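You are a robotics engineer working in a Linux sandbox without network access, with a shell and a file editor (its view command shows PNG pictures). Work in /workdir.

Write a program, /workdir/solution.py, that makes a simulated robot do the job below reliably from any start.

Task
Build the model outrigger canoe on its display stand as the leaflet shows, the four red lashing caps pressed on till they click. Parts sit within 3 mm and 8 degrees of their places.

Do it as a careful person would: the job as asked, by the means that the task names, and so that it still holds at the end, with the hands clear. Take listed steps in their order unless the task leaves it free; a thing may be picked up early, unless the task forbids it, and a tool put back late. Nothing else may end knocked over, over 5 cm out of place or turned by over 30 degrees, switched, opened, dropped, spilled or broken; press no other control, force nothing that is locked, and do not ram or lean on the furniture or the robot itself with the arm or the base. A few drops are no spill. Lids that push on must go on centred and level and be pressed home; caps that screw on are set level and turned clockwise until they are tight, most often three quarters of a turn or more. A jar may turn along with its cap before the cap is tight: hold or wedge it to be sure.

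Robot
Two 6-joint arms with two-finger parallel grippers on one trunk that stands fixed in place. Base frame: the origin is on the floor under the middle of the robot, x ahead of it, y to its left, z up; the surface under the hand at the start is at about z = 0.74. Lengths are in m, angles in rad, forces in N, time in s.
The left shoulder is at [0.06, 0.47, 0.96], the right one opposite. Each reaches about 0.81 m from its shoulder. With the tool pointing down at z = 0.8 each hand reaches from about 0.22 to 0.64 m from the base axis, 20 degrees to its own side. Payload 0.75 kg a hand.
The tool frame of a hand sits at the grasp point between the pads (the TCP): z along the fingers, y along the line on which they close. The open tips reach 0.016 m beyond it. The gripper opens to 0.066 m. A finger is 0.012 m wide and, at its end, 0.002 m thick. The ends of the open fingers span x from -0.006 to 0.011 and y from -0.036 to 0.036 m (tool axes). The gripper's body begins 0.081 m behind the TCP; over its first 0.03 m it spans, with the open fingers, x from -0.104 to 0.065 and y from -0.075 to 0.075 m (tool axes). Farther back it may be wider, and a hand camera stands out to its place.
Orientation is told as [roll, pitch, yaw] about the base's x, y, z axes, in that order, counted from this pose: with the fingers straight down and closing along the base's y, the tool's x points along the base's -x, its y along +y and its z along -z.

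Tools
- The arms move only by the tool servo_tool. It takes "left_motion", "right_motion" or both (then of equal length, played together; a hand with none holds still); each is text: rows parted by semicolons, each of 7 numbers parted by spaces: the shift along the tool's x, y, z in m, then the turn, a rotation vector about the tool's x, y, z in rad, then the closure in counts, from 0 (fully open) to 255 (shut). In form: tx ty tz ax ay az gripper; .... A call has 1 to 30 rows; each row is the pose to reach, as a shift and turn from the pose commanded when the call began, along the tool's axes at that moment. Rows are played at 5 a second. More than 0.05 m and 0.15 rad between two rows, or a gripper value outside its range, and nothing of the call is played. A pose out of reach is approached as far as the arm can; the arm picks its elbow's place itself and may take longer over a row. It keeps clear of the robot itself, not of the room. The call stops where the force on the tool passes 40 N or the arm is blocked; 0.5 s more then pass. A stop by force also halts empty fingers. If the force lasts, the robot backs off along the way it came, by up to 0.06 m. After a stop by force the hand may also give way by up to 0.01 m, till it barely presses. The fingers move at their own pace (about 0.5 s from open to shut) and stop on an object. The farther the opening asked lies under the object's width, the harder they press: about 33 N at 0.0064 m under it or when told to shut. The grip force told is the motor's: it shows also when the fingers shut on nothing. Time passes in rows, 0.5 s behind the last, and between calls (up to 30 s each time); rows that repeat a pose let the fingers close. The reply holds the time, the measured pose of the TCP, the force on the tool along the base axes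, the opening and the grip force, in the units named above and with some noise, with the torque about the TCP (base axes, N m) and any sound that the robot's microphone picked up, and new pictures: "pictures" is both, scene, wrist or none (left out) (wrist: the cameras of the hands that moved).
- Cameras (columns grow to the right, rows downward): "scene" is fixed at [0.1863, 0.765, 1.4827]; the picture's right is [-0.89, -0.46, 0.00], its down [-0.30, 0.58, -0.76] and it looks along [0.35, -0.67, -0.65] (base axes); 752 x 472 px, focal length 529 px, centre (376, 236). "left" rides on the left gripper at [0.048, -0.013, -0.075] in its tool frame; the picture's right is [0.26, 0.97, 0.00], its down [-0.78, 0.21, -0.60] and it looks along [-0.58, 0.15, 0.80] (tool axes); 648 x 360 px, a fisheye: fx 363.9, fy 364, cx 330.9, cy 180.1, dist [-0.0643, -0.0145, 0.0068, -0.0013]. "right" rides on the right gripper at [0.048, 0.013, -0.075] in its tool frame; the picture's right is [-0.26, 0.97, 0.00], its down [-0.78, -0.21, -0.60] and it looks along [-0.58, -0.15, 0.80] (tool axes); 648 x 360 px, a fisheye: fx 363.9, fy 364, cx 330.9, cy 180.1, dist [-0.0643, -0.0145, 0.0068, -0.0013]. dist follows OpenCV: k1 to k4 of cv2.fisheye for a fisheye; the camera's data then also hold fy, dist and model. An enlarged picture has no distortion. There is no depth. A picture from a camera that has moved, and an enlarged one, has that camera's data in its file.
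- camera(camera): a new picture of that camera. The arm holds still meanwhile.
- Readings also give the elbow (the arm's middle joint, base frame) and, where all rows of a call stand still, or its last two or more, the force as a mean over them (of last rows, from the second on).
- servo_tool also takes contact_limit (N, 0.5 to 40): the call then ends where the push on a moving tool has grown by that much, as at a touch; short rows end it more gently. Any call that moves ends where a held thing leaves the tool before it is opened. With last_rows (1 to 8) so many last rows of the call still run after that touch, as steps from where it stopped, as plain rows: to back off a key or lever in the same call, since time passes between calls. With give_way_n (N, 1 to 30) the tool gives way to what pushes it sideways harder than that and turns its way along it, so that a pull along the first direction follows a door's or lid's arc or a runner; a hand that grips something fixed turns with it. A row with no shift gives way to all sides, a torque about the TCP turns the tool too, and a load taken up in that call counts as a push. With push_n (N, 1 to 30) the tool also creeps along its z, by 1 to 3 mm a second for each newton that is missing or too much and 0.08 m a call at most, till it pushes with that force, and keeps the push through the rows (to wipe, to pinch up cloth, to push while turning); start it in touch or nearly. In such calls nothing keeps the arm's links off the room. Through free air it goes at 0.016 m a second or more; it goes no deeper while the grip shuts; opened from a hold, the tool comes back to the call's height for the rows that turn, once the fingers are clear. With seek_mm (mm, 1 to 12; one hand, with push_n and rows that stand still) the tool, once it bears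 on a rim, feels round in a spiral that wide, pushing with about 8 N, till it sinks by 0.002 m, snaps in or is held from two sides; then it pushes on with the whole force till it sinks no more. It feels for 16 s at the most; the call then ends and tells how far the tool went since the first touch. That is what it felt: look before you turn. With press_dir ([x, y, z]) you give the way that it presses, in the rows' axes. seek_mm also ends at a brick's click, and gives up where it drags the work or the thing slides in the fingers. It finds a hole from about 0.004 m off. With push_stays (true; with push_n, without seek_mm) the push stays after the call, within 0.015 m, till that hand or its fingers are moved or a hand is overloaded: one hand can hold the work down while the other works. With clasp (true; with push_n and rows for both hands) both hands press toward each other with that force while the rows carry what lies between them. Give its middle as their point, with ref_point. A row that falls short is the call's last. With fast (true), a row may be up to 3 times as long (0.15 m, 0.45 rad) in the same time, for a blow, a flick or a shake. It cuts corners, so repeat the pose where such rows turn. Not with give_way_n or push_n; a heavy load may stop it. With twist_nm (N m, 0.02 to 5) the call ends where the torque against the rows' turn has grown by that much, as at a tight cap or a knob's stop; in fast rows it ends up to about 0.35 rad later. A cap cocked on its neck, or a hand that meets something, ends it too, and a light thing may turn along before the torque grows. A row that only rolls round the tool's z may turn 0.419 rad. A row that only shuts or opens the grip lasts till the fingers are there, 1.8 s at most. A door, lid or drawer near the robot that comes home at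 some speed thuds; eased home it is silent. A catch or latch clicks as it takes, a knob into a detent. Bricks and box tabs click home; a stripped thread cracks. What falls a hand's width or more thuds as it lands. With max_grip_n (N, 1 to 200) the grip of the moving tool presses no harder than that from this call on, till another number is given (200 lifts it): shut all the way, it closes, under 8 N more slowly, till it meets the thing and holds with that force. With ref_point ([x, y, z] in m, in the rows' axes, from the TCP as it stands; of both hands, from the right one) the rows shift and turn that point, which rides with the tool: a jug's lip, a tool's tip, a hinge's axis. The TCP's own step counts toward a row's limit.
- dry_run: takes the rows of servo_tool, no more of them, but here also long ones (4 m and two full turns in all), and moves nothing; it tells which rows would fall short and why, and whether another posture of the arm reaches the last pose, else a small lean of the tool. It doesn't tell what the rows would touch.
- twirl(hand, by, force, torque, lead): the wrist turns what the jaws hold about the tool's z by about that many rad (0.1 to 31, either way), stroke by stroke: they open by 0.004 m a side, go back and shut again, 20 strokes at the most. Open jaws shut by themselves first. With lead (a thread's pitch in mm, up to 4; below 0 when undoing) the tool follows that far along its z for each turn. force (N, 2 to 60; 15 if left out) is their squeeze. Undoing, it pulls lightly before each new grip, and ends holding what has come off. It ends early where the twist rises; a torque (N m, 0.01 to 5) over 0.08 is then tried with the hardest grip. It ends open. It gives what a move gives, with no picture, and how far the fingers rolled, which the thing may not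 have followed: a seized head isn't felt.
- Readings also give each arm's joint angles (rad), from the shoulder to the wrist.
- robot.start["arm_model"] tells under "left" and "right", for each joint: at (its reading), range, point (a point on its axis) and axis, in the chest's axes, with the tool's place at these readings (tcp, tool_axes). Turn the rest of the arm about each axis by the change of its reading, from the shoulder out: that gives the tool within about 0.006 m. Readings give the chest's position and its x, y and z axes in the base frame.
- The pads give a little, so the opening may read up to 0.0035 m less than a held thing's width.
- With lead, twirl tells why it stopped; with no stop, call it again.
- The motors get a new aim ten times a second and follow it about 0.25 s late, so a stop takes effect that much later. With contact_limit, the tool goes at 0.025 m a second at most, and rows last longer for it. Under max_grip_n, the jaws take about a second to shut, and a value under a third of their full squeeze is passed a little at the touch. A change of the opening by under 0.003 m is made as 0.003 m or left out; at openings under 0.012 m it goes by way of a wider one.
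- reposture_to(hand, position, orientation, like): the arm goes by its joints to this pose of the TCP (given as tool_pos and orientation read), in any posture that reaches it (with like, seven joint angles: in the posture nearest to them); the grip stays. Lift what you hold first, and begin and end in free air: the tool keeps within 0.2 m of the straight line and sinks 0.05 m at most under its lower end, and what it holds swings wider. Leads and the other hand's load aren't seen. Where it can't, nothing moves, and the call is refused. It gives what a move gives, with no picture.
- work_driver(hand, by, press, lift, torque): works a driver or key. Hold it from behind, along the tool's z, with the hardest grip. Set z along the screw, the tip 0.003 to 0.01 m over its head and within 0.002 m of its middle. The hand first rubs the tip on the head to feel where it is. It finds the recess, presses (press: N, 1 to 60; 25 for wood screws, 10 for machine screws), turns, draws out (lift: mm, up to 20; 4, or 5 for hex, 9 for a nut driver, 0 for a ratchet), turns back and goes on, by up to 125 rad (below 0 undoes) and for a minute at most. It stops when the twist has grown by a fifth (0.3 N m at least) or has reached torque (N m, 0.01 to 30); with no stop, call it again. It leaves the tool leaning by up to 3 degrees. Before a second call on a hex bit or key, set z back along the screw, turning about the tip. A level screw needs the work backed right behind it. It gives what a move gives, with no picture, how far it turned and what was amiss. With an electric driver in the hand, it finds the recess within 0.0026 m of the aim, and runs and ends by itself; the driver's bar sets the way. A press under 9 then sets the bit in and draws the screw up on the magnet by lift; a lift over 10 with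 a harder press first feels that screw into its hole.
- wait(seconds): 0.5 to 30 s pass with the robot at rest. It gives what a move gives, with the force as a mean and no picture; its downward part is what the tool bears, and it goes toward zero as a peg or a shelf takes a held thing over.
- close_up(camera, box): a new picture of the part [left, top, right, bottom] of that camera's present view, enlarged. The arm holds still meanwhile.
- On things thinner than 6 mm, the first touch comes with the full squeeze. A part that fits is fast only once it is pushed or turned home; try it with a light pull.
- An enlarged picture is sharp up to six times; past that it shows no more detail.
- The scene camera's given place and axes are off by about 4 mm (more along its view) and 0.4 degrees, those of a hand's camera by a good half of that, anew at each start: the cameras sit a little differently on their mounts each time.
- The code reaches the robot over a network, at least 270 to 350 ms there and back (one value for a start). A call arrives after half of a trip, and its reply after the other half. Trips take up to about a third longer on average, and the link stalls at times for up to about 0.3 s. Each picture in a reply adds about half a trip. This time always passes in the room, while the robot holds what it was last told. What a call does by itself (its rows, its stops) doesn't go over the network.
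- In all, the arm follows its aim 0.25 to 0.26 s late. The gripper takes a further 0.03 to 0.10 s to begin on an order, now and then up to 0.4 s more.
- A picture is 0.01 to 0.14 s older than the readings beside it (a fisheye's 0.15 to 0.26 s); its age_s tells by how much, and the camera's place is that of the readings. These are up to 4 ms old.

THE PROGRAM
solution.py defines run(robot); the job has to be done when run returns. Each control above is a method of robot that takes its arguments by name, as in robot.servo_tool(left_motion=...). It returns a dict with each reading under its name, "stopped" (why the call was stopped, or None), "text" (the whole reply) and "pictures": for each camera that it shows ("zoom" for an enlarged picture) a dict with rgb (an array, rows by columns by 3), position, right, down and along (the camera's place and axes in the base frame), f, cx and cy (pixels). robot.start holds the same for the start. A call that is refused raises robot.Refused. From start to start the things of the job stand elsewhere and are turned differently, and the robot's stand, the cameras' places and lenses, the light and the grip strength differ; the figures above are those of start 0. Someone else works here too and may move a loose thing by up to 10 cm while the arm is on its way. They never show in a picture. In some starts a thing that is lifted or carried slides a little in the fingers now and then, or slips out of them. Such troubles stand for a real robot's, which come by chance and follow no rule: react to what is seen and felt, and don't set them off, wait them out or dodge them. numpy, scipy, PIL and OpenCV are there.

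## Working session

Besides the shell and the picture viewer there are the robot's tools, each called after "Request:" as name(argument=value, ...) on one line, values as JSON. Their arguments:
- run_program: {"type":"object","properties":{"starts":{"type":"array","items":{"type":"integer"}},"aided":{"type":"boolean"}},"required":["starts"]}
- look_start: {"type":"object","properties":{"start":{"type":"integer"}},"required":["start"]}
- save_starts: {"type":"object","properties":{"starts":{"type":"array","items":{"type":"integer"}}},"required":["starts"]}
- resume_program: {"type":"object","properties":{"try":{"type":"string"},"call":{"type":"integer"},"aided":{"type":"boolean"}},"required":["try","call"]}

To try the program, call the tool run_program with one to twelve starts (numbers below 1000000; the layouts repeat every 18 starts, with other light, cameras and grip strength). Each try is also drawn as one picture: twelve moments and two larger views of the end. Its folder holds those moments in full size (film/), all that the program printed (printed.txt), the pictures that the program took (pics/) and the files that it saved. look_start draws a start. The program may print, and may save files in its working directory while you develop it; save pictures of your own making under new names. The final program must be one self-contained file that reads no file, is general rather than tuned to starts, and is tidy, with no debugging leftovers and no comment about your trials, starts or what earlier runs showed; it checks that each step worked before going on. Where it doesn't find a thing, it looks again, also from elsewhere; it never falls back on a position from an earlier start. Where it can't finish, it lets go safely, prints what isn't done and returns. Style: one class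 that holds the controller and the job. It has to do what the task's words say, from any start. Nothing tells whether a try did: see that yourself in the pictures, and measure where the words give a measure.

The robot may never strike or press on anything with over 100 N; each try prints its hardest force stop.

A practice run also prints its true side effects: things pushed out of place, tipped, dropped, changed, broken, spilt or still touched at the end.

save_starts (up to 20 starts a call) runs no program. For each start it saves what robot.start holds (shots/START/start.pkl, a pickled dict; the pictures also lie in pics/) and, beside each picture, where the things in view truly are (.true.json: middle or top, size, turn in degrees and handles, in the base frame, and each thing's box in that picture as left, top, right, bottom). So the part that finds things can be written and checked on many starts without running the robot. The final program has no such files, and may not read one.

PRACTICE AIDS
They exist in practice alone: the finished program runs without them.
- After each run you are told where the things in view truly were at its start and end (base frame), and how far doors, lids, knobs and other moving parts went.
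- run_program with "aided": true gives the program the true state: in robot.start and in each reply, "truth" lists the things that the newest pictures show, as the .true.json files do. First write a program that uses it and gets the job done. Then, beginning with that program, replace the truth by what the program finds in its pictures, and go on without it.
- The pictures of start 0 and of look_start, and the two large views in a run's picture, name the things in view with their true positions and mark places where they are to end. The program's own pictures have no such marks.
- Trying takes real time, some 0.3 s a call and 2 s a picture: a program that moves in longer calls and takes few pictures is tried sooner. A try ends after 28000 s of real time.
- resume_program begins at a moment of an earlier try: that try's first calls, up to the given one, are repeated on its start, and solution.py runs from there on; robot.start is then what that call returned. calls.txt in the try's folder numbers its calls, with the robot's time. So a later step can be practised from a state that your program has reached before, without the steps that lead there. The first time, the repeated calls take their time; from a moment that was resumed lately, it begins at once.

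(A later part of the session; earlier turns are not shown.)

```bash
cd /workdir; cat src/core.py
```

```text
from kit import *


class Setback(Exception):
    """A step did not go as planned."""


class Core:
    def __init__(self, robot):
        self.robot, self.reading = robot, robot.start
        self.covariance, self.things, self.arms, self.nodes = np.zeros((0, 0)), [], {}, []
        self.random, self.steps = np.random.default_rng(0), leaflet()
        self.scene = self.camera("scene", None, camera_frame(robot.start["pictures"]["scene"]), spread([4, 4, 7], 0.007))
        for hand in HANDS:
            arm = self.arms[hand] = Record(
                hand=hand, base=self.node(None, frame(p=SHOULDER[hand]), spread([5, 5, 2], 0.006)),
                offset=np.zeros(6), offset_at=self.reserve(np.diag([0.02, 0.012, 0.015, 0.05, 0.04, 0.03]) ** 2),
                wobble=np.zeros(6), wobble_at=self.reserve(np.diag(WOBBLE) ** 2),
                aim=None, closure=0, lag=LAG.copy(), seen_from=self.joints(hand), load=None)
            mount = inverse(self.read_tool(hand)) @ camera_frame(robot.start["pictures"][hand])
            arm.camera = self.camera(hand, arm, mount, spread([1.8, 1.8, 2.8], 0.004))

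    # -------------------------------------------------------------- where things are
    # One Kalman filter holds the errors of the arms and cameras and the pose of every thing.

    def reserve(self, covariance):
        first = len(self.covariance)
        self.covariance = np.pad(self.covariance, (0, 6))
        self.covariance[first:, first:] = covariance
        return slice(first, first + 6)

    def node(self, parent, T, covariance, **fields):
        self.nodes.append(Record(parent=parent, T=T, at=self.reserve(covariance), **fields))
        return self.nodes[-1]

    def camera(self, name, parent, T, covariance):
        picture = self.robot.start["pictures"][name]
        return self.node(parent, T, covariance, name=name, size=np.array(np.shape(picture["rgb"])[1::-1]),
                         focal=np.array([picture["f"], picture.get("fy", picture["f"])]),
                         centre=np.array([picture["cx"], picture["cy"]]), dist=picture.get("dist") if parent else None)

    def add(self, name, form=None):
        self.things.append(self.node(None, np.eye(4), np.zeros((6, 6)), kind=name, form=form or KINDS[name].form, found=False, step=None))
        return self.things[-1]

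    def the(self, name):
        return next(thing for thing in self.things if thing.kind == name)

    def read_tool(self, hand):
        R = Rotation.from_euler("xyz", self.reading[hand + "_orientation"]).as_matrix() @ DOWN
        return frame(R, self.reading[hand + "_tool_pos"])

    def joints(self, hand):
        return joints_for(hand, self.read_tool(hand))

    def frames(self, hand, q):
        """Where the joints and the tool truly are when the joints read q."""
        arm = self.arms[hand]
        return arm.base.T @ frame(p=-SHOULDER[hand]) @ links(hand, q + arm.offset + arm.wobble)

    def solve(self, hand, T):
        """What the joints read when the tool truly is at T."""
        arm = self.arms[hand]
        return joints_for(hand, shifted(inverse(arm.base.T) @ T, SHOULDER[hand])) - arm.offset - arm.wobble

    def tool(self, hand):
        return self.frames(hand, self.joints(hand))[-1]

    def opening(self, hand):
        return self.reading[hand + "_grip_width"]

    def pose(self, node):
        """The pose in the base frame of an arm's tool, a camera or a thing."""
        if node is None:
            return np.eye(4)
        return self.tool(node.hand) if hasattr(node, "hand") else self.pose(node.parent) @ node.T

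    def middle(self, thing):
        return apply(self.pose(thing), thing.form.centre)

    def sensitivity(self, node):
        """The node's twist, in its own frame, per change of the filter's state."""
        J = np.zeros((6, len(self.covariance)))
        if hasattr(node, "hand"):
            J[:, node.offset_at] = J[:, node.wobble_at] = jacobian(node.hand, self.joints(node.hand) + node.offset)
            J[:, node.base.at] = adjoint(inverse(self.pose(node)) @ node.base.T)
        elif node is not None:
            J = adjoint(inverse(node.T)) @ self.sensitivity(node.parent)
            if node.at:
                J[:, node.at] += np.eye(6)
        return J

    def nudge(self, change):
        for arm in self.arms.values():
            arm.offset, arm.wobble = arm.offset + change[arm.offset_at], arm.wobble + change[arm.wobble_at]
        for node in self.nodes:
            node.T = node.T @ twist(change[node.at])

    def remember(self):
        keys = "T", "parent", "found", "offset", "wobble"
        return [(node, {key: vars(node)[key] for key in keys if key in vars(node)}) for node in (*self.nodes, *self.arms.values())], self.covariance.copy()

    def restore(self, memory):
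        for node, values in memory[0]:
            vars(node).update(values)
        self.covariance = memory[1].copy()

    def loosen(self, thing, shift, turn, about=None):
        """Adds doubt about a thing's pose: in mm and rad along the base axes, or the axes of the frame about."""
        A = adjoint(inverse(self.pose(thing)) @ (frame(p=self.middle(thing)) if about is None else about))
        self.covariance[thing.at, thing.at] += A @ spread(shift, turn) @ A.T

    def put(self, thing, parent, T):
        """Sets a thing's pose on its parent, forgetting what was known of it."""
        thing.parent, thing.T, thing.found = parent, T, True
        self.covariance[thing.at] = self.covariance[:, thing.at] = 0

    def attach(self, thing, parent):
        """Lets a thing ride on another parent from now on."""
        T = inverse(self.pose(parent)) @ self.pose(thing)
        F = np.eye(len(self.covariance))
        F[thing.at] = self.sensitivity(thing) - adjoint(inverse(T)) @ self.sensitivity(parent)
        thing.parent, thing.T, self.covariance = parent, T, F @ self.covariance @ F.T

    def age(self, arm):
        """The part of the joints' errors that depends on the posture changes as the arm moves."""
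        q = self.joints(arm.hand)
        keep, arm.seen_from = math.exp(-0.01 - norm(q - arm.seen_from) / 1.5), q
        arm.wobble = arm.wobble * keep
        self.covariance[arm.wobble_at] *= keep
        self.covariance[:, arm.wobble_at] *= keep
        self.covariance[arm.wobble_at, arm.wobble_at] += np.diag(WOBBLE) ** 2 * (1 - keep**2)

    # -------------------------------------------------------------- seeing

    def photograph(self, camera, points, margin=0.008):
        """An enlarged picture around these points."""
        for arm in self.arms.values():
            self.age(arm)
        local = apply(inverse(self.pose(camera)), np.atleast_2d(points))
        off = np.minimum(np.arccos(unit(local)[:, 2]), 1.1)
        bent = np.tan(off) if camera.dist is None else off * np.polyval([*camera.dist[::-1], 1], off**2)
        pixels = unit(local[:, :2]) * bent[:, None] * camera.focal + camera.centre
        middle = np.clip((pixels.min(0) + pixels.max(0)) / 2, 12, camera.size - 12)
        halves = np.abs(pixels - middle).max(0) + margin * camera.focal / norm(local, axis=1).min()
        if camera.dist is None:
            halves = camera.size * np.clip((halves / camera.size).max(), 0.06, 0.5)
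            middle = np.clip(middle, halves, camera.size - halves)
        else:
            half = np.clip(halves.max(), 36, 250)
            middle[0] = np.clip(middle[0], half, camera.size[0] - half)
            halves = np.minimum(half, np.minimum(middle, camera.size - middle))
        reply = self.robot.close_up(camera=camera.name, box=[int(round(x)) for x in (*(middle - halves), *(middle + halves))])
        view = make_view(reply["pictures"]["zoom"])
        view.camera = camera
        return view

    def fingers(self, arm):
        """The two fingers, as things that ride on the arm."""
        return [Record(kind=None, form=form, parent=arm, T=frame(p=Y * side * self.opening(arm.hand) / 2), at=None) for side, form in FINGERS.items()]

    def bodies(self, eye):
        """All that can stand in the way of a camera: the thing, its shape, its pose and a margin."""
        found = [(thing, thing.form, self.pose(thing), 0.0) for thing in self.things if thing.found]
        for hand, arm in self.arms.items():
            frames = self.frames(hand, self.joints(hand))
            found += [("finger", finger.form, frames[-1] @ finger.T, 0.8 * MM) for finger in self.fingers(arm)]
            if eye is not arm.camera:
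                found += [("arm", BODY[hand], frames[-1], 0.0), *[("arm", form, frames[i], 0.0) for i, form in LIMBS.items()]]
        return found

    def covers(self, view):
        """The bodies in the view, with their poses in the camera's frame."""
        back = inverse(self.pose(view.camera))
        corner = math.atan(norm(np.maximum(np.abs(view.centre), np.abs(view.size - view.centre))) / view.f)
        found = [(thing, form, back @ T, grow) for thing, form, T, grow in self.bodies(view.camera)]
        return [item for item, p in zip(found, [apply(T, form.centre) for _, form, T, _ in found])
                if norm(p) < item[1].radius or math.acos(p[2] / norm(p)) < corner + math.asin(item[1].radius / norm(p))]

    def outlines(self, view, things, count=300):
        back, covers = inverse(self.pose(view.camera)), self.covers(view)
        lines = []
        for thing in things:
            T = back @ self.pose(thing)
            way = unit(apply(T, thing.form.centre))
            near = [(form, W, grow) for other, form, W, grow in covers if other is not thing and (thing.kind or other != "finger")
                    and norm(np.cross(apply(W, form.centre), way)) < form.radius + 1.5 * thing.form.radius]
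            lines.append(outline(view, thing.form, T, near, count))
            lines[-1].T = T
        return lines

    def seen_sensitivity(self, view, things, lines):
        camera = self.sensitivity(view.camera)
        return np.vstack([adjoint(line.T) @ self.sensitivity(thing) - camera for thing, line in zip(things, lines)])

    def align(self, view, things):
        """Lays the things' outlines on the view's edges and updates the filter.

        Gives the share of each thing's outline that is matched, or NaN for one that is out of sight.
        """
        total, size = np.zeros(len(self.covariance)), 6 * len(things)
        blocks = [slice(i, i + 6) for i in range(0, size, 6)]
        for share in (1, 0.08):
            lines = self.outlines(view, things, 150)
            if sum(len(line.points) for line in lines) < 15:
                return np.full(len(things), np.nan)
            J = self.seen_sensitivity(view, things, lines)
            S = J @ self.covariance @ J.T
            motion = np.concatenate([pixel_motion(view, line.points) @ np.eye(size)[block] for line, block in zip(lines, blocks)])
            change = hunt(view, *[np.concatenate([vars(line)[key] for line in lines]) for key in ("pixels", "normals")], motion, S * share)
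            if not change.any():
                break
            step = self.covariance @ J.T @ np.linalg.solve(S + 1e-12 * np.eye(size), change)
            self.nudge(step)
            total += step
        for reach, width in ((9, 4), (5, 2.2), (4, 1.4)):
            lines = self.outlines(view, things)
            J = self.seen_sensitivity(view, things, lines)
            S, change, found = J @ self.covariance @ J.T, np.zeros(size), []
            for thing, line, block in zip(things, lines, blocks):
                A = adjoint(line.T @ frame(p=thing.form.centre))
                doubt = 0.12 if thing.kind else 0.3
                S[block, block] += A @ spread(doubt, doubt * MM / thing.form.radius) @ A.T
                if len(line.points) > 9:
                    rows = np.einsum("ni,nij->nj", line.normals, pixel_motion(view, line.points))
                    found.append((block, rows, crossings(view, line.pixels, line.normals, reach), 0.25 * MM * view.f / line.points[:, 2]))
            for _ in range(3):
                information, pull, scores = np.zeros((size, size)), np.zeros(size), np.full(len(things), np.nan)
                for block, rows, (offsets, strengths), blur in found:
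                    offset, trust = nearest_crossing(offsets, strengths, rows @ change[block], np.hypot(width, 0.7 * blur)[:, None])
                    weighted = rows.T * trust / (4 + 4 * blur**2)
                    information[block, block], pull[block] = weighted @ rows, weighted @ offset
                    scores[block.start // 6] = trust.mean()
                gain = np.linalg.inv(np.eye(size) + information @ S)
                weights = gain @ (pull + information @ J @ total)
                change = S @ weights - J @ total
            step = self.covariance @ J.T @ weights - total
            self.nudge(step)
            total += step
        K = self.covariance @ J.T
        self.covariance = self.covariance - K @ gain @ information @ K.T
        self.covariance = (self.covariance + self.covariance.T) / 2
        return scores

    # -------------------------------------------------------------- keeping clear

    def rides_on(self, thing, carrier):
        return thing is carrier or getattr(thing, "parent", None) is not None and self.rides_on(thing.parent, carrier)

    def cloud(self, without=()):
        """Points on all the things that are neither held nor among or upon those in without."""
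        return np.concatenate([np.zeros((0, 3))] + [
            apply(self.pose(thing), thing.form.skin) for thing in self.things
            if thing.found and not any(self.rides_on(thing, carrier) for carrier in (*without, *self.arms.values()))])

    def arm_cloud(self, hand, q, opening, load=None):
        """Points on an arm and on its load (a shape and its pose in the hand)."""
        frames = self.frames(hand, q)
        return np.concatenate([apply(frames[-1], gripper_points(hand, opening)), apply(frames[2], LIMBS[2].skin[::12]),
                               *([apply(frames[-1] @ load[1], load[0].skin)] if load else [])])

    def load(self, hand):
        held = self.arms[hand].load
        return held and (held.form, held.T)

    def obstacles(self, hand, without=()):
        other = OTHER[hand]
        held = self.arms[other].load
        load = None if any(held is thing for thing in without) else self.load(other)
        return np.concatenate([self.cloud(without), self.arm_cloud(other, self.joints(other), self.opening(other), load)])

    def clearance(self, hand, q, points, opening, load=None, floor=TABLE):
        """The gap between the arm with its load and the points or the table."""
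        frames = self.frames(hand, q)
        tool = frames[-1]
        local = (points - tool[:3, 3]) @ tool[:3, :3]
        gap = min(tip_height(tool, opening) + 6 * MM - floor, body_height(hand, tool) - 4 * MM - floor, gripper_gap(hand, local, opening))
        elbow, way = frames[2][:3, 3], frames[2][:3, 2]
        high = points[points[:, 2] > min(frames[4][2, 3], elbow[2]) - 0.08] - elbow
        if len(high):
            gap = min(gap, norm(high - np.clip(high @ way, 0, FOREARM)[:, None] * way, axis=1).min() - 0.038)
        if load:
            form, T = load
            local = apply(inverse(T), local)
            local = local[((local > form.corners.min(0) - 0.03) & (local < form.corners.max(0) + 0.03)).all(1)]
            if len(local):
                gap = min(gap, (form.hull[:, :3] @ local.T + form.hull[:, 3:]).max(0).min())
            gap = min(gap, apply(tool @ T, form.corners)[:, 2].min() - floor)
        return gap

    def route(self, hand, goal, opening):
        """Joint waypoints from where the arm is to the goal, clear of everything."""
        start, points, load = self.joints(hand), self.obstacles(hand), self.load(hand)
        ends = [(q, self.clearance(hand, q, points, opening, load)) for q in (start, goal)]
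        sweep, known = load[0].radius if load else 0, {}

        def length(a, b):
            return norm((a - b) * [0.6, 0.6, 0.45, 0.25 + sweep, 0.25 + sweep, 0.12 + sweep])

        def free(a, b, margin):
            key = a.tobytes(), b.tobytes(), margin
            if key not in known:
                known[key] = all(
                    self.clearance(hand, q, points, opening, load) > min(margin, *[gap - 1.5 * MM + 0.1 * length(q, end) for end, gap in ends])
                    for q in self.random.permutation(np.linspace(a, b, int(length(a, b) / 0.015) + 2)))
            return known[key]

        def exits(q):
            T = self.frames(hand, q)[-1]
            inward = unit((SHOULDER[hand] - T[:3, 3]) * [1, 1, 0])
            ways = [Z * 0.04, -T[:3, 2] * 0.06, Z * 0.1, -T[:3, 2] * 0.13, Z * 0.1 + inward * 0.04, Z * 0.2 + inward * 0.1]
            return [q] + [p for p in (self.solve(hand, shifted(T, way)) for way in ways) if leeway(p) > -0.03]

        scatter = self.random.normal(size=(40, 6)) * [0.3, 0.35, 0.3, 0.2, 0.3, 0.3] * np.linspace(0.4, 1.4, 40)[:, None]
        middles = [[]] + [[q] for q in (start + goal) / 2 + scatter - [0, 0.3, 0, 0, 0, 0] if leeway(q) > 0]
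        paths = [[start, a, *middle, b, goal] for a, b, middle in itertools.product(exits(start), exits(goal), middles)]
        paths.sort(key=lambda path: sum(map(length, path, path[1:])) + 0.1 * len(path))
        for margin in (20 * MM, 8 * MM):
            for path in paths:
                if all(free(a, b, margin) for a, b in zip([path[0], path[-2], *path[1:-2]], [path[1], path[-1], *path[2:-1]])):
                    return [b for a, b in zip(path, path[1:]) if b is not a]
        raise Setback("no free way for the %s hand" % hand)

    # -------------------------------------------------------------- moving

    def lag(self, arm, q, way):
        """How far the joints stay off their aims after turning this way; a joint that is to rest gets the middle."""
        lag = arm.lag * self.lag_scale(q)
        return lag.mean(0) + (lag[1] - lag[0]) / 2 * np.clip(way / 1.2e-3, -1, 1)

    @staticmethod
    def lag_scale(q):
        scale = np.ones((2, 6))
        scale[0, 1] = max(0.3, (UPPER_ARM[0] * math.cos(q[1]) + UPPER_ARM[2] * math.sin(q[1]) + FOREARM * math.sin(q[1] + q[2])) / 0.5)
        return scale

    def send(self, hand, aims, **options):
        """Plays these aims for the tool, one a row; a stop is a setback."""
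        arm, rows = self.arms[hand], []
        for aim in aims:
            last = rows[-1] if rows else arm.aim
            count = int(max(norm(aim[:3, 3] - last[:3, 3]) / 0.048, angle(aim, last) / 0.145)) + 1
            rows += [between(last, aim, i / count) for i in range(1, count + 1)]
        for first in range(0, len(rows), 30):
            back, part = inverse(arm.aim), rows[first:first + 30]
            text = "; ".join(" ".join("%.6f" % x for x in untwist(back @ row)) + " %d" % arm.closure for row in part)
            self.reading = self.robot.servo_tool(**{hand + "_motion": text}, **options)
            arm.aim = part[-1]
            if self.reading["stopped"] or any("out of reach" in key for key in self.reading):
                arm.aim = self.read_tool(hand)
                raise Setback("the %s hand was stopped: %s" % (hand, self.reading["stopped"] or "out of reach"))

    def play(self, hand, path, speed=0.2, learn=True, **options):
        """Runs the arm through joint waypoints, aiming ahead of each joint by its lag."""
        arm, start, aims = self.arms[hand], self.joints(hand), []
        for a, b in zip([start, *path], path):
            count = int(norm((b - a) * [0.6, 0.5, 0.4, 0.2, 0.2, 0.2]) / (0.2 * speed)) + 1
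            aims += [q - self.lag(arm, q, b - a) for q in np.linspace(a, b, count + 1)[0 if count > 1 and not aims else 1:]]
        aims = np.clip(aims, JOINT_RANGE[0] - 0.06, JOINT_RANGE[1] + 0.025)
        self.send(hand, [tool_at(hand, q) for q in aims], **options)
        if learn and len(path) == 1:
            q, way = self.joints(hand), path[-1] - start
            behind, side = (q - aims[-1]) / self.lag_scale(q), (way > 0).astype(int)
            for joint in np.nonzero((np.abs(way) > 5e-3) & (np.abs(way) < 0.15))[0]:
                arm.lag[side[joint], joint] += 0.15 * np.clip(behind[side[joint], joint] - arm.lag[side[joint], joint], -0.01, 0.01)

    def travel(self, hand, T, opening=None, speed=0.25):
        """Goes to T around all that is in the way, setting the fingers to the opening meanwhile."""
        goal = self.solve(hand, T)
        if leeway(goal) < -0.04:
            raise Setback("out of the %s hand's reach" % hand)
        path = self.route(hand, goal, max(opening or 0, self.opening(hand)))
        if opening is not None:
            self.arms[hand].closure = int(np.interp(opening, *CLOSURES))
        self.play(hand, path, speed)

    def slide(self, hand, T, speed=0.06, **options):
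        """Moves the tool to T on a straight line."""
        start = self.tool(hand)
        count = int(max(norm(T[:3, 3] - start[:3, 3]) / 0.035, angle(T, start) / 0.2)) + 1
        self.play(hand, [self.solve(hand, between(start, T, i / count)) for i in range(1, count + 1)], speed, **options)

    def grip(self, hand, opening, **options):
        arm = self.arms[hand]
        arm.closure = int(np.interp(opening, *CLOSURES))
        self.send(hand, [arm.aim] * 2, **options)

    def anchor(self, hand, q):
        """Goes to q by the joints, which also makes the arm's aim known."""
        aim = tool_at(hand, q)
        orientation = Rotation.from_matrix(aim[:3, :3] @ DOWN).as_euler("xyz")
        self.reading = self.robot.reposture_to(hand=hand, position=aim[:3, 3].tolist(), orientation=orientation.tolist())
        self.arms[hand].aim = aim
```

```bash
cd /workdir; cat src/hands.py
```

```text
from core import *

REST = {hand: frame(DOWN, [0.24, 0.42 * SIDE[hand], 1.05]) for hand in HANDS}


class Hands(Core):
    # -------------------------------------------------------------- looking

    def look(self, camera, things, points=None, margin=0.012):
        """Photographs the points, or else the things, and fits the things to the picture."""
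        if points is None:
            points = np.concatenate([apply(self.pose(thing), thing.form.corners) for thing in things])
        return self.align(self.photograph(camera, points, margin), things)

    def viewpoint(self, hand, points, distances, busy=(), across=None, without=()):
        """A pose from which the hand's camera sees the points, apart from the busy points and not along the way across."""
        arm, centre, now = self.arms[hand], np.mean(points, 0), self.joints(hand)
        ahead, options = apply(arm.camera.T, unit(np.array([0, -0.25, 1]))) - arm.camera.T[:3, 3], []
        for yaw, pitch, roll, distance in self.random.uniform([-2.4, -1.0, -0.6, distances[0]], [2.4, 0.9, 0.6, distances[1]], (500, 4)):
            R = rotation(Z * (yaw - 0.5 * SIDE[hand])) @ rotation(Y * pitch) @ rotation(X * roll) @ DOWN
            eye = centre - R @ ahead * distance
            options.append((frame(R, eye - R @ arm.camera.T[:3, 3]), eye))
        here = self.pose(arm.camera)
        if unit(apply(inverse(here), centre)) @ unit([0, -0.2, 1]) > 0.9 and distances[0] * 0.8 < norm(here[:3, 3] - centre) < distances[1] * 1.1:
            options.append((self.tool(hand), here[:3, 3]))
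        rated = []
        for T, eye in options:
            q, ray = self.solve(hand, T), unit(centre - eye)
            if leeway(q) > 0.1 and T[0, 3] > 0.16 and ray[2] < -0.25:
                cost = norm(centre - eye) / distances[1] + 0.1 * norm(q - now) + (0 if across is None else 2 * (ray @ across) ** 2)
                rated.append((cost + max(0, 0.3 - leeway(q)), T, q, eye))
        bodies = [(form, W) for thing, form, W, _ in self.bodies(arm.camera)
                  if not any(thing is t for t in without) and not (thing == "finger" and norm(W[:3, 3] - self.tool(hand)[:3, 3]) < 0.04)]
        solid, best = self.obstacles(hand), (np.inf, None)
        for cost, T, q, eye in sorted(rated, key=lambda option: option[0]):
            if cost >= best[0]:
                break
            if self.clearance(hand, q, solid, self.opening(hand), self.load(hand)) > 0.025 and (
                    not len(busy) or self.clearance(hand, q, busy, WIDEST) > 0.028):
                shown = unhidden(points - eye, np.arange(len(points)), [(form, shifted(W, -eye), -1 * MM) for form, W in bodies])
                best = min(best, (cost + 3 * (1 - len(shown) / len(points)), T), key=lambda option: option[0])
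        return best[1]

    # -------------------------------------------------------------- choosing grasps

    def goal(self, step):
        """Where a step's part belongs, given where the parts that hold it are."""
        frames = [self.pose(host.thing) @ inverse(host.T) @ step.T for host in step.hosts]
        points = np.array([apply(W, point) for W, point in zip(frames, step.points)])
        R = frames[0][:3, :3]
        if len(points) == 2:
            R = swing(R @ unit(step.points[1] - step.points[0]), unit(points[1] - points[0])) @ R
        return frame(R, points.mean(0) - R @ step.points.mean(0))

    def awkwardness(self, hand, T, width, lift=0.04):
        """A cost for the hand to stand at each T, go up by lift and back off, minding only its joints and the table."""
        room = leeway(self.solve(hand, T))
        free = (room > 0.03) & (tip_height(T, spread_for(width)) > TABLE) & (body_height(hand, T) > TABLE + 7 * MM)
        near = T[free]
        free[free] = np.minimum(*[leeway(self.solve(hand, shifted(near, way))) for way in (Z * lift, near[..., :3, 2] * -0.045)]) > 0
        return np.where(free, 3 * np.maximum(0, 0.3 - room) + 0.5 * np.arccos(np.clip(-T[..., 2, 2], -1, 1)) ** 2, np.inf)

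    def tightness(self, hand, T, width, points):
        """A cost for how near the points the hand comes at T and on its way in."""
        gap = self.clearance(hand, self.solve(hand, T), points, spread_for(width), floor=0)
        if gap < 2.5 * MM or self.clearance(hand, self.solve(hand, T @ frame(p=Z * -0.045)), points, spread_for(width), floor=0) < 4 * MM:
            return np.inf
        return max(0, 1 - gap / (8 * MM))

    def stances(self, name, W, hand, points, lift=0.04):
        """For each grasp of a part at W, the least cost, and the turn of the part that has it."""
        spec = KINDS[name]
        points = points[norm(points - apply(W, spec.form.centre), axis=1) < spec.form.radius + 0.33]
        tools = raised(W @ spec.tools, spec.widths)
        rough = self.awkwardness(hand, tools, spec.widths, lift)
        costs, turns = np.full(len(tools), np.inf), np.zeros(len(tools), int)
        for i, grasp in enumerate(spec.grasps):
            for j in np.argsort(rough[i]):
                if rough[i, j] >= costs[i] - 0.1:
                    break
                costs[i], turns[i] = min((costs[i], turns[i]), (rough[i, j] + self.tightness(hand, tools[i, j], grasp.width, points), j))
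        return costs, turns

    @staticmethod
    def leverage(step):
        """For each grasp, a cost for being beside the part's weight and far from its joints."""
        spec = KINDS[step.kind]
        return np.array([norm((g.point - spec.weight_at)[:2]) / 0.06 + norm(g.point - step.points.mean(0)) / 0.15 for g in spec.grasps])

    def free_spots(self, thing, points, keep_out=np.zeros((0, 3))):
        """Poses in which the part could be put down on the table, with a cost for each."""
        spec, (near, far, right, left) = KINDS[thing.kind], self.table
        low = cKDTree(np.concatenate([points[::3], keep_out[::3]])[:, :2])
        upright = spec.rests[0][2, 2] > 0.999
        poses = np.array([placed(x, y, TABLE / MM, yaw) @ rest for rest in spec.rests[:2] + spec.rests[:1]
                          for x, y, yaw in self.random.uniform([near / MM, right / MM, 0], [far / MM, left / MM, 7], (700, 3))])
        outline = thinned(spec.form.skin, 40) @ poses[:, :2, :3].transpose(0, 2, 1) + poses[:, None, :2, 3]
        room = np.minimum(low.query(outline, distance_upper_bound=0.06)[0].min(1), 0.06)
        inside = ((outline > [near + 0.025, right]) & (outline < [far, left])).all((1, 2))
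        costs = (0.06 - room) / 0.04 + (poses[:, 2, 2] < 0.999) * 1.5 * upright
        return poses[inside & (room > 0.018)], costs[inside & (room > 0.018)]

    def pair_gap(self, spec, hand, mine, theirs):
        """The gap between the two grippers when they hold one part, the grasps given by their flat indices."""
        key = (mine, theirs)[::SIDE[hand]]
        if key not in spec.gaps:
            (A, a), (B, b) = [(spec.tools.reshape(-1, 4, 4)[i], spread_for(spec.widths[i // len(spec.turns), 0])) for i in key]
            spec.gaps[key] = -1 if A[:3, 2] @ B[:3, 2] > 0.55 or norm(apply(A, PAD) - apply(B, PAD)) < 0.018 else min(
                gripper_gap("left", apply(inverse(A) @ B, gripper_points("right", b, 5)), a),
                gripper_gap("right", apply(inverse(B) @ A, gripper_points("left", a, 5)), b))
        return spec.gaps[key]

    def plan(self, thing, finish, changes=2):
        """The cheapest way to end up holding a part, given the cost of finishing with each hand and grasp.

        Gives the cost and the first hold: hand, grasp, turn of the part, and the change of grasp that follows, if any.
        """
        spec, points, held = KINDS[thing.kind], self.cloud([thing]), getattr(thing.parent, "hand", None)
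        count, turns = len(spec.grasps), len(spec.turns)
        if held:
            start = {hand: (np.where((np.arange(count) == self.nearest_grasp(thing)[0]) & (hand == held), 0, np.inf), np.zeros(count, int)) for hand in HANDS}
        else:
            start = {hand: self.stances(thing.kind, self.pose(thing), hand, points) for hand in HANDS}
        values, nexts, stops = finish, {hand: [None] * count for hand in HANDS}, None
        for depth in range(changes + 1):
            cost, hand, i = min((cost, hand, i) for hand in HANDS for i, cost in enumerate(start[hand][0] + values[hand]))
            if cost < 3 * (depth + 1) or depth == changes or all(np.isinf(costs).all() for costs, _ in start.values()):
                return cost, Record(hand=hand, grasp=spec.grasps[i], turn=spec.turns[start[hand][1][i]], change=nexts[hand][i])
            stops = stops or self.stops(thing, points)
            better = {hand: values[hand].copy() for hand in HANDS}
            for hand in HANDS:
                for change in (self.relay, self.handover):
                    for i, cost, how in change(spec, hand, stops, values, points):
                        if cost < better[hand][i]:
                            better[hand][i], nexts[hand][i] = cost, how
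            values = better

    def stops(self, thing, points):
        """Poses on the table and in the air in which a part could change its grasp, with each hand's cost of each grasp there."""
        spec = KINDS[thing.kind]
        spots, costs = self.free_spots(thing, points)
        some = np.argsort(costs + 4 * np.abs(spots[:, 1, 3]) + self.random.uniform(0, 1.5, len(costs)))[:40 if len(spec.turns) > 2 else 160]
        air = np.array([frame(R, centre - R @ spec.weight_at) for R, centre in zip(
            Rotation.random(250, self.random).as_matrix(), self.random.uniform([0.27, -0.07, 0.93], [0.4, 0.07, 1.04], (250, 3)))])
        solid = cKDTree(points)
        air = air[[len(spec.turns) <= 2 and solid.query(apply(W, thinned(spec.form.skin, 40)))[0].min() > 0.05
                   and apply(W, spec.form.corners)[:, 2].min() > TABLE + 0.05 for W in air]]
        table = {hand: self.awkwardness(hand, raised(spots[some, None, None] @ spec.tools, spec.widths), spec.widths) for hand in HANDS}
        aloft = {hand: 0.3 * self.awkwardness(hand, air[:, None, None] @ spec.tools, spec.widths, 0) for hand in HANDS}
        return Record(spots=spots[some], spot_costs=costs[some], table=table, air=air, aloft=aloft)

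    def relay(self, spec, hand, stops, values, points):
        """For each of the hand's grasps, the best place to put the part down and take it anew."""
        def checked(hand, costs, spot):
            """The least of the costs (by grasp and turn) at a spot that has room for the hand."""
            for flat in np.argsort(costs, axis=None)[:6]:
                i, j = divmod(flat, costs.shape[1])
                if np.isfinite(costs[i, j]):
                    width = spec.grasps[i].width
                    cost = costs[i, j] + self.tightness(hand, raised(stops.spots[spot] @ spec.tools[i, j], width), width, points[::2])
                    if np.isfinite(cost):
                        return cost, j
            return np.inf, 0

        onward = stops.spot_costs + [min(checked(other, stops.table[other][spot] + values[other][:, None], spot)[0] for other in HANDS)
                                     for spot in range(len(stops.spots))]
        totals = stops.table[hand] + onward[:, None, None] + 2
        for i in range(len(spec.grasps)):
            for spot in np.argsort(totals[:, i].min(1))[:4]:
                cost, j = checked(hand, np.where(np.arange(len(spec.grasps))[:, None] == i, totals[spot], np.inf), spot)
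                if np.isfinite(cost):
                    yield i, cost, Record(T=stops.spots[spot] @ spec.turns[j], taker=None)
                    break

    def handover(self, spec, hand, stops, values, points):
        """For each of the hand's grasps, the best pose and grasp in which the other hand takes the part over."""
        other, turns = OTHER[hand], len(spec.turns)
        if not len(stops.air):
            return
        takes = (stops.aloft[other] + values[other][:, None]).reshape(len(stops.air), -1)
        takers = [j for j in np.argsort(takes.min(0))[:70] if np.isfinite(takes[:, j].min())]
        for i in range(len(spec.grasps) if takers else 0):
            totals, best = stops.aloft[hand][:, i, :1] + takes[:, takers] + 2, (np.inf, None)
            for k in np.argsort(totals.min(0))[:30]:
                stop = totals[:, k].argmin()
                if totals[stop, k] >= best[0]:
                    break
                gap = self.pair_gap(spec, hand, i * turns, takers[k])
                cost = totals[stop, k] + 2 * max(0, 1 - gap / (16 * MM))
                if gap > 7 * MM and cost < best[0]:
                    best = cost, Record(T=stops.air[stop], taker=spec.grasps[takers[k] // turns], turn=spec.turns[takers[k] % turns])
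            yield i, *best

    def nearest_grasp(self, thing):
        """The indices of the grasp and turn that come closest to how a part is held."""
        spec = KINDS[thing.kind]
        off = thing.T @ spec.tools
        misses = norm(off[..., :3, :3] @ PAD + off[..., :3, 3] - PAD, axis=-1) / 0.02 + norm(off[..., :3, :3] - np.eye(3), axis=(-2, -1))
        return np.unravel_index(misses.argmin(), misses.shape)

    # -------------------------------------------------------------- taking and letting go

    def rename(self, thing, turn):
        """Gives a symmetric part the frame that is turned by turn."""
        A = adjoint(inverse(turn))
        thing.T = thing.T @ turn
        self.covariance[thing.at] = A @ self.covariance[thing.at]
        self.covariance[:, thing.at] = self.covariance[:, thing.at] @ A.T

    def settle(self, hand, T, point, within, tries=4, speed=0.05):
        """Goes to T and corrects till the point (in the tool's frame) is within these mm along the base axes."""
        for _ in range(tries):
            miss = apply(self.tool(hand), point) - apply(T, point)
            if norm(miss / (np.array(within) * MM)) < 1 and angle(self.tool(hand), T) < 0.012:
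                return
            self.slide(hand, T, speed)

    def make_room(self, hand, poses, load=None):
        """Sends the other hand to its rest if it is in the way of these poses."""
        other = OTHER[hand]
        points = self.arm_cloud(other, self.joints(other), self.opening(other), self.load(other))
        if any(self.clearance(hand, self.solve(hand, T), points, WIDEST, load, floor=0) < 0.028 for T in poses):
            self.travel(other, REST[other])

    def pick(self, thing, hand, grasp):
        arm, opening = self.arms[hand], spread_for(grasp.width)

        def stance(back):
            return raised(self.pose(thing) @ grasp.T, grasp.width) @ frame(p=-Z * back)

        giver = getattr(thing.parent, "hand", None)
        if not giver:
            self.make_room(hand, [stance(0), stance(0.045)])
        wide = self.clearance(hand, self.solve(hand, stance(0.045)), self.obstacles(hand), WIDEST) > 8 * MM
        self.travel(hand, stance(0.045), WIDEST if wide else opening)
        self.sighted(arm.camera, thing)
        arm.closure = int(np.interp(opening, *CLOSURES))
        self.slide(hand, stance(0.02))
        self.sighted(arm.camera, thing, apply(self.pose(thing), grasp.point), fingers=True)
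        self.slide(hand, stance(0))
        self.settle(hand, stance(0), PAD, [1.6, 1.6, 1.6], 3)
        self.grip(hand, 0)
        if not -5 * MM < self.opening(hand) - grasp.width < 2.5 * MM or self.opening(hand) < 1 * MM:
            raise Setback("the fingers closed to %.1f mm on the %s" % (self.opening(hand) / MM, thing.kind))
        self.attach(thing, arm)
        if giver:
            self.open_and_leave(giver)
        arm.load, arm.grasp = thing, grasp
        point, closing = apply(thing.T, grasp.point), thing.T[:3, :3] @ grasp.T[:3, 1]
        R = swing(closing, Y)
        thing.T = frame(R, point * [1, 0, 1] - R @ point) @ thing.T
        self.loosen(thing, [0.7, 0.7, 0.5], [0.015, 0.025, 0.015], self.tool(hand) @ frame(p=PAD))

    def sighted(self, camera, thing, point=None, fingers=False):
        things = [thing, *(self.fingers(camera.parent) if fingers else [])]
        points = None if point is None else [point, *[apply(self.pose(finger), PAD) for finger in things[1:]]]
        if self.look(camera, things, points, 0.02 if point is None else min(0.045, 0.012 + thing.form.radius))[0] < 0.4:
            raise Setback("the %s is not where it was" % thing.kind)

    def open_and_leave(self, hand):
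        arm = self.arms[hand]
        arm.load = None
        self.grip(hand, spread_for(arm.grasp.width))
        self.slide(hand, self.tool(hand) @ frame(p=-Z * 0.045), 0.1)

    def release(self, hand, parent):
        thing = self.arms[hand].load
        self.attach(thing, parent)
        self.loosen(thing, [0.7, 0.7, 1.5], 0.02)
        self.open_and_leave(hand)

    def carry(self, hand, W):
        """Takes the held part to the pose W."""
        T = W @ inverse(self.arms[hand].load.T)
        self.make_room(hand, [T, shifted(T, Z * 0.04), shifted(T, Z * -0.03)], self.load(hand))
        self.travel(hand, T)

    def put_down(self, hand, W):
        thing = self.arms[hand].load
        self.carry(hand, shifted(W, Z * 0.025))
        self.loosen(thing, 1, 0.04)
        self.sighted(self.arms[hand].camera, thing)
        for height in (0.006, -0.001):
            self.slide(hand, shifted(W, Z * height) @ inverse(thing.T), 0.04, learn=height > 0)
        self.release(hand, None)
        self.lay(thing, 2, 0.05)
        self.sighted(self.arms[hand].camera, thing)

    def lay(self, thing, shift, turn, about=None):
        """Takes it that a thing has come to rest on the table, near its present pose."""
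        spec, W = KINDS[thing.kind], self.pose(thing)
        rest = max((rest @ turn for rest in spec.rests for turn in spec.turns), key=lambda rest: rest[2, :3] @ W[2, :3])
        yaw = heading(frame(swing(W[:3, :3] @ rest[2, :3], Z) @ W[:3, :3] @ rest[:3, :3].T))
        self.put(thing, None, frame(rotation(Z * yaw), [*apply(W, spec.weight_at)[:2], TABLE]) @ rest)
        self.loosen(thing, [shift, shift, 0.2], [0.002, 0.002, turn], about)

    def fetch(self, thing, finish):
        """Gets hold of a part, changing the grasp as often as it takes; gives the hand."""
        for changes in (2, 2, 1, 1, 0):
            cost, hold = self.plan(thing, finish, changes)
            if np.isinf(cost):
                break
            if hasattr(thing.parent, "hand"):
                self.rename(thing, KINDS[thing.kind].turns[self.nearest_grasp(thing)[1]])
            else:
                self.rename(thing, hold.turn)
                self.pick(thing, hold.hand, hold.grasp)
                self.slide(hold.hand, shifted(self.tool(hold.hand), Z * 0.035))
            if not hold.change:
                return hold.hand
            if hold.change.taker:
                self.carry(hold.hand, hold.change.T)
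                self.rename(thing, hold.change.turn)
                self.loosen(thing, 1, 0.04)
                self.pick(thing, OTHER[hold.hand], hold.change.taker)
                self.slide(hold.hand, self.tool(hold.hand) @ frame(p=-Z * 0.03), 0.1)
                self.travel(hold.hand, REST[hold.hand])
            else:
                self.put_down(hold.hand, hold.change.T)
        raise Setback("no way to take the %s to its place" % thing.kind)

    def finishing(self, step, thing):
        points = self.cloud([thing])
        return {hand: 1.5 * self.stances(step.kind, self.goal(step), hand, points, step.depth + 0.02)[0] + self.leverage(step) for hand in HANDS}
```

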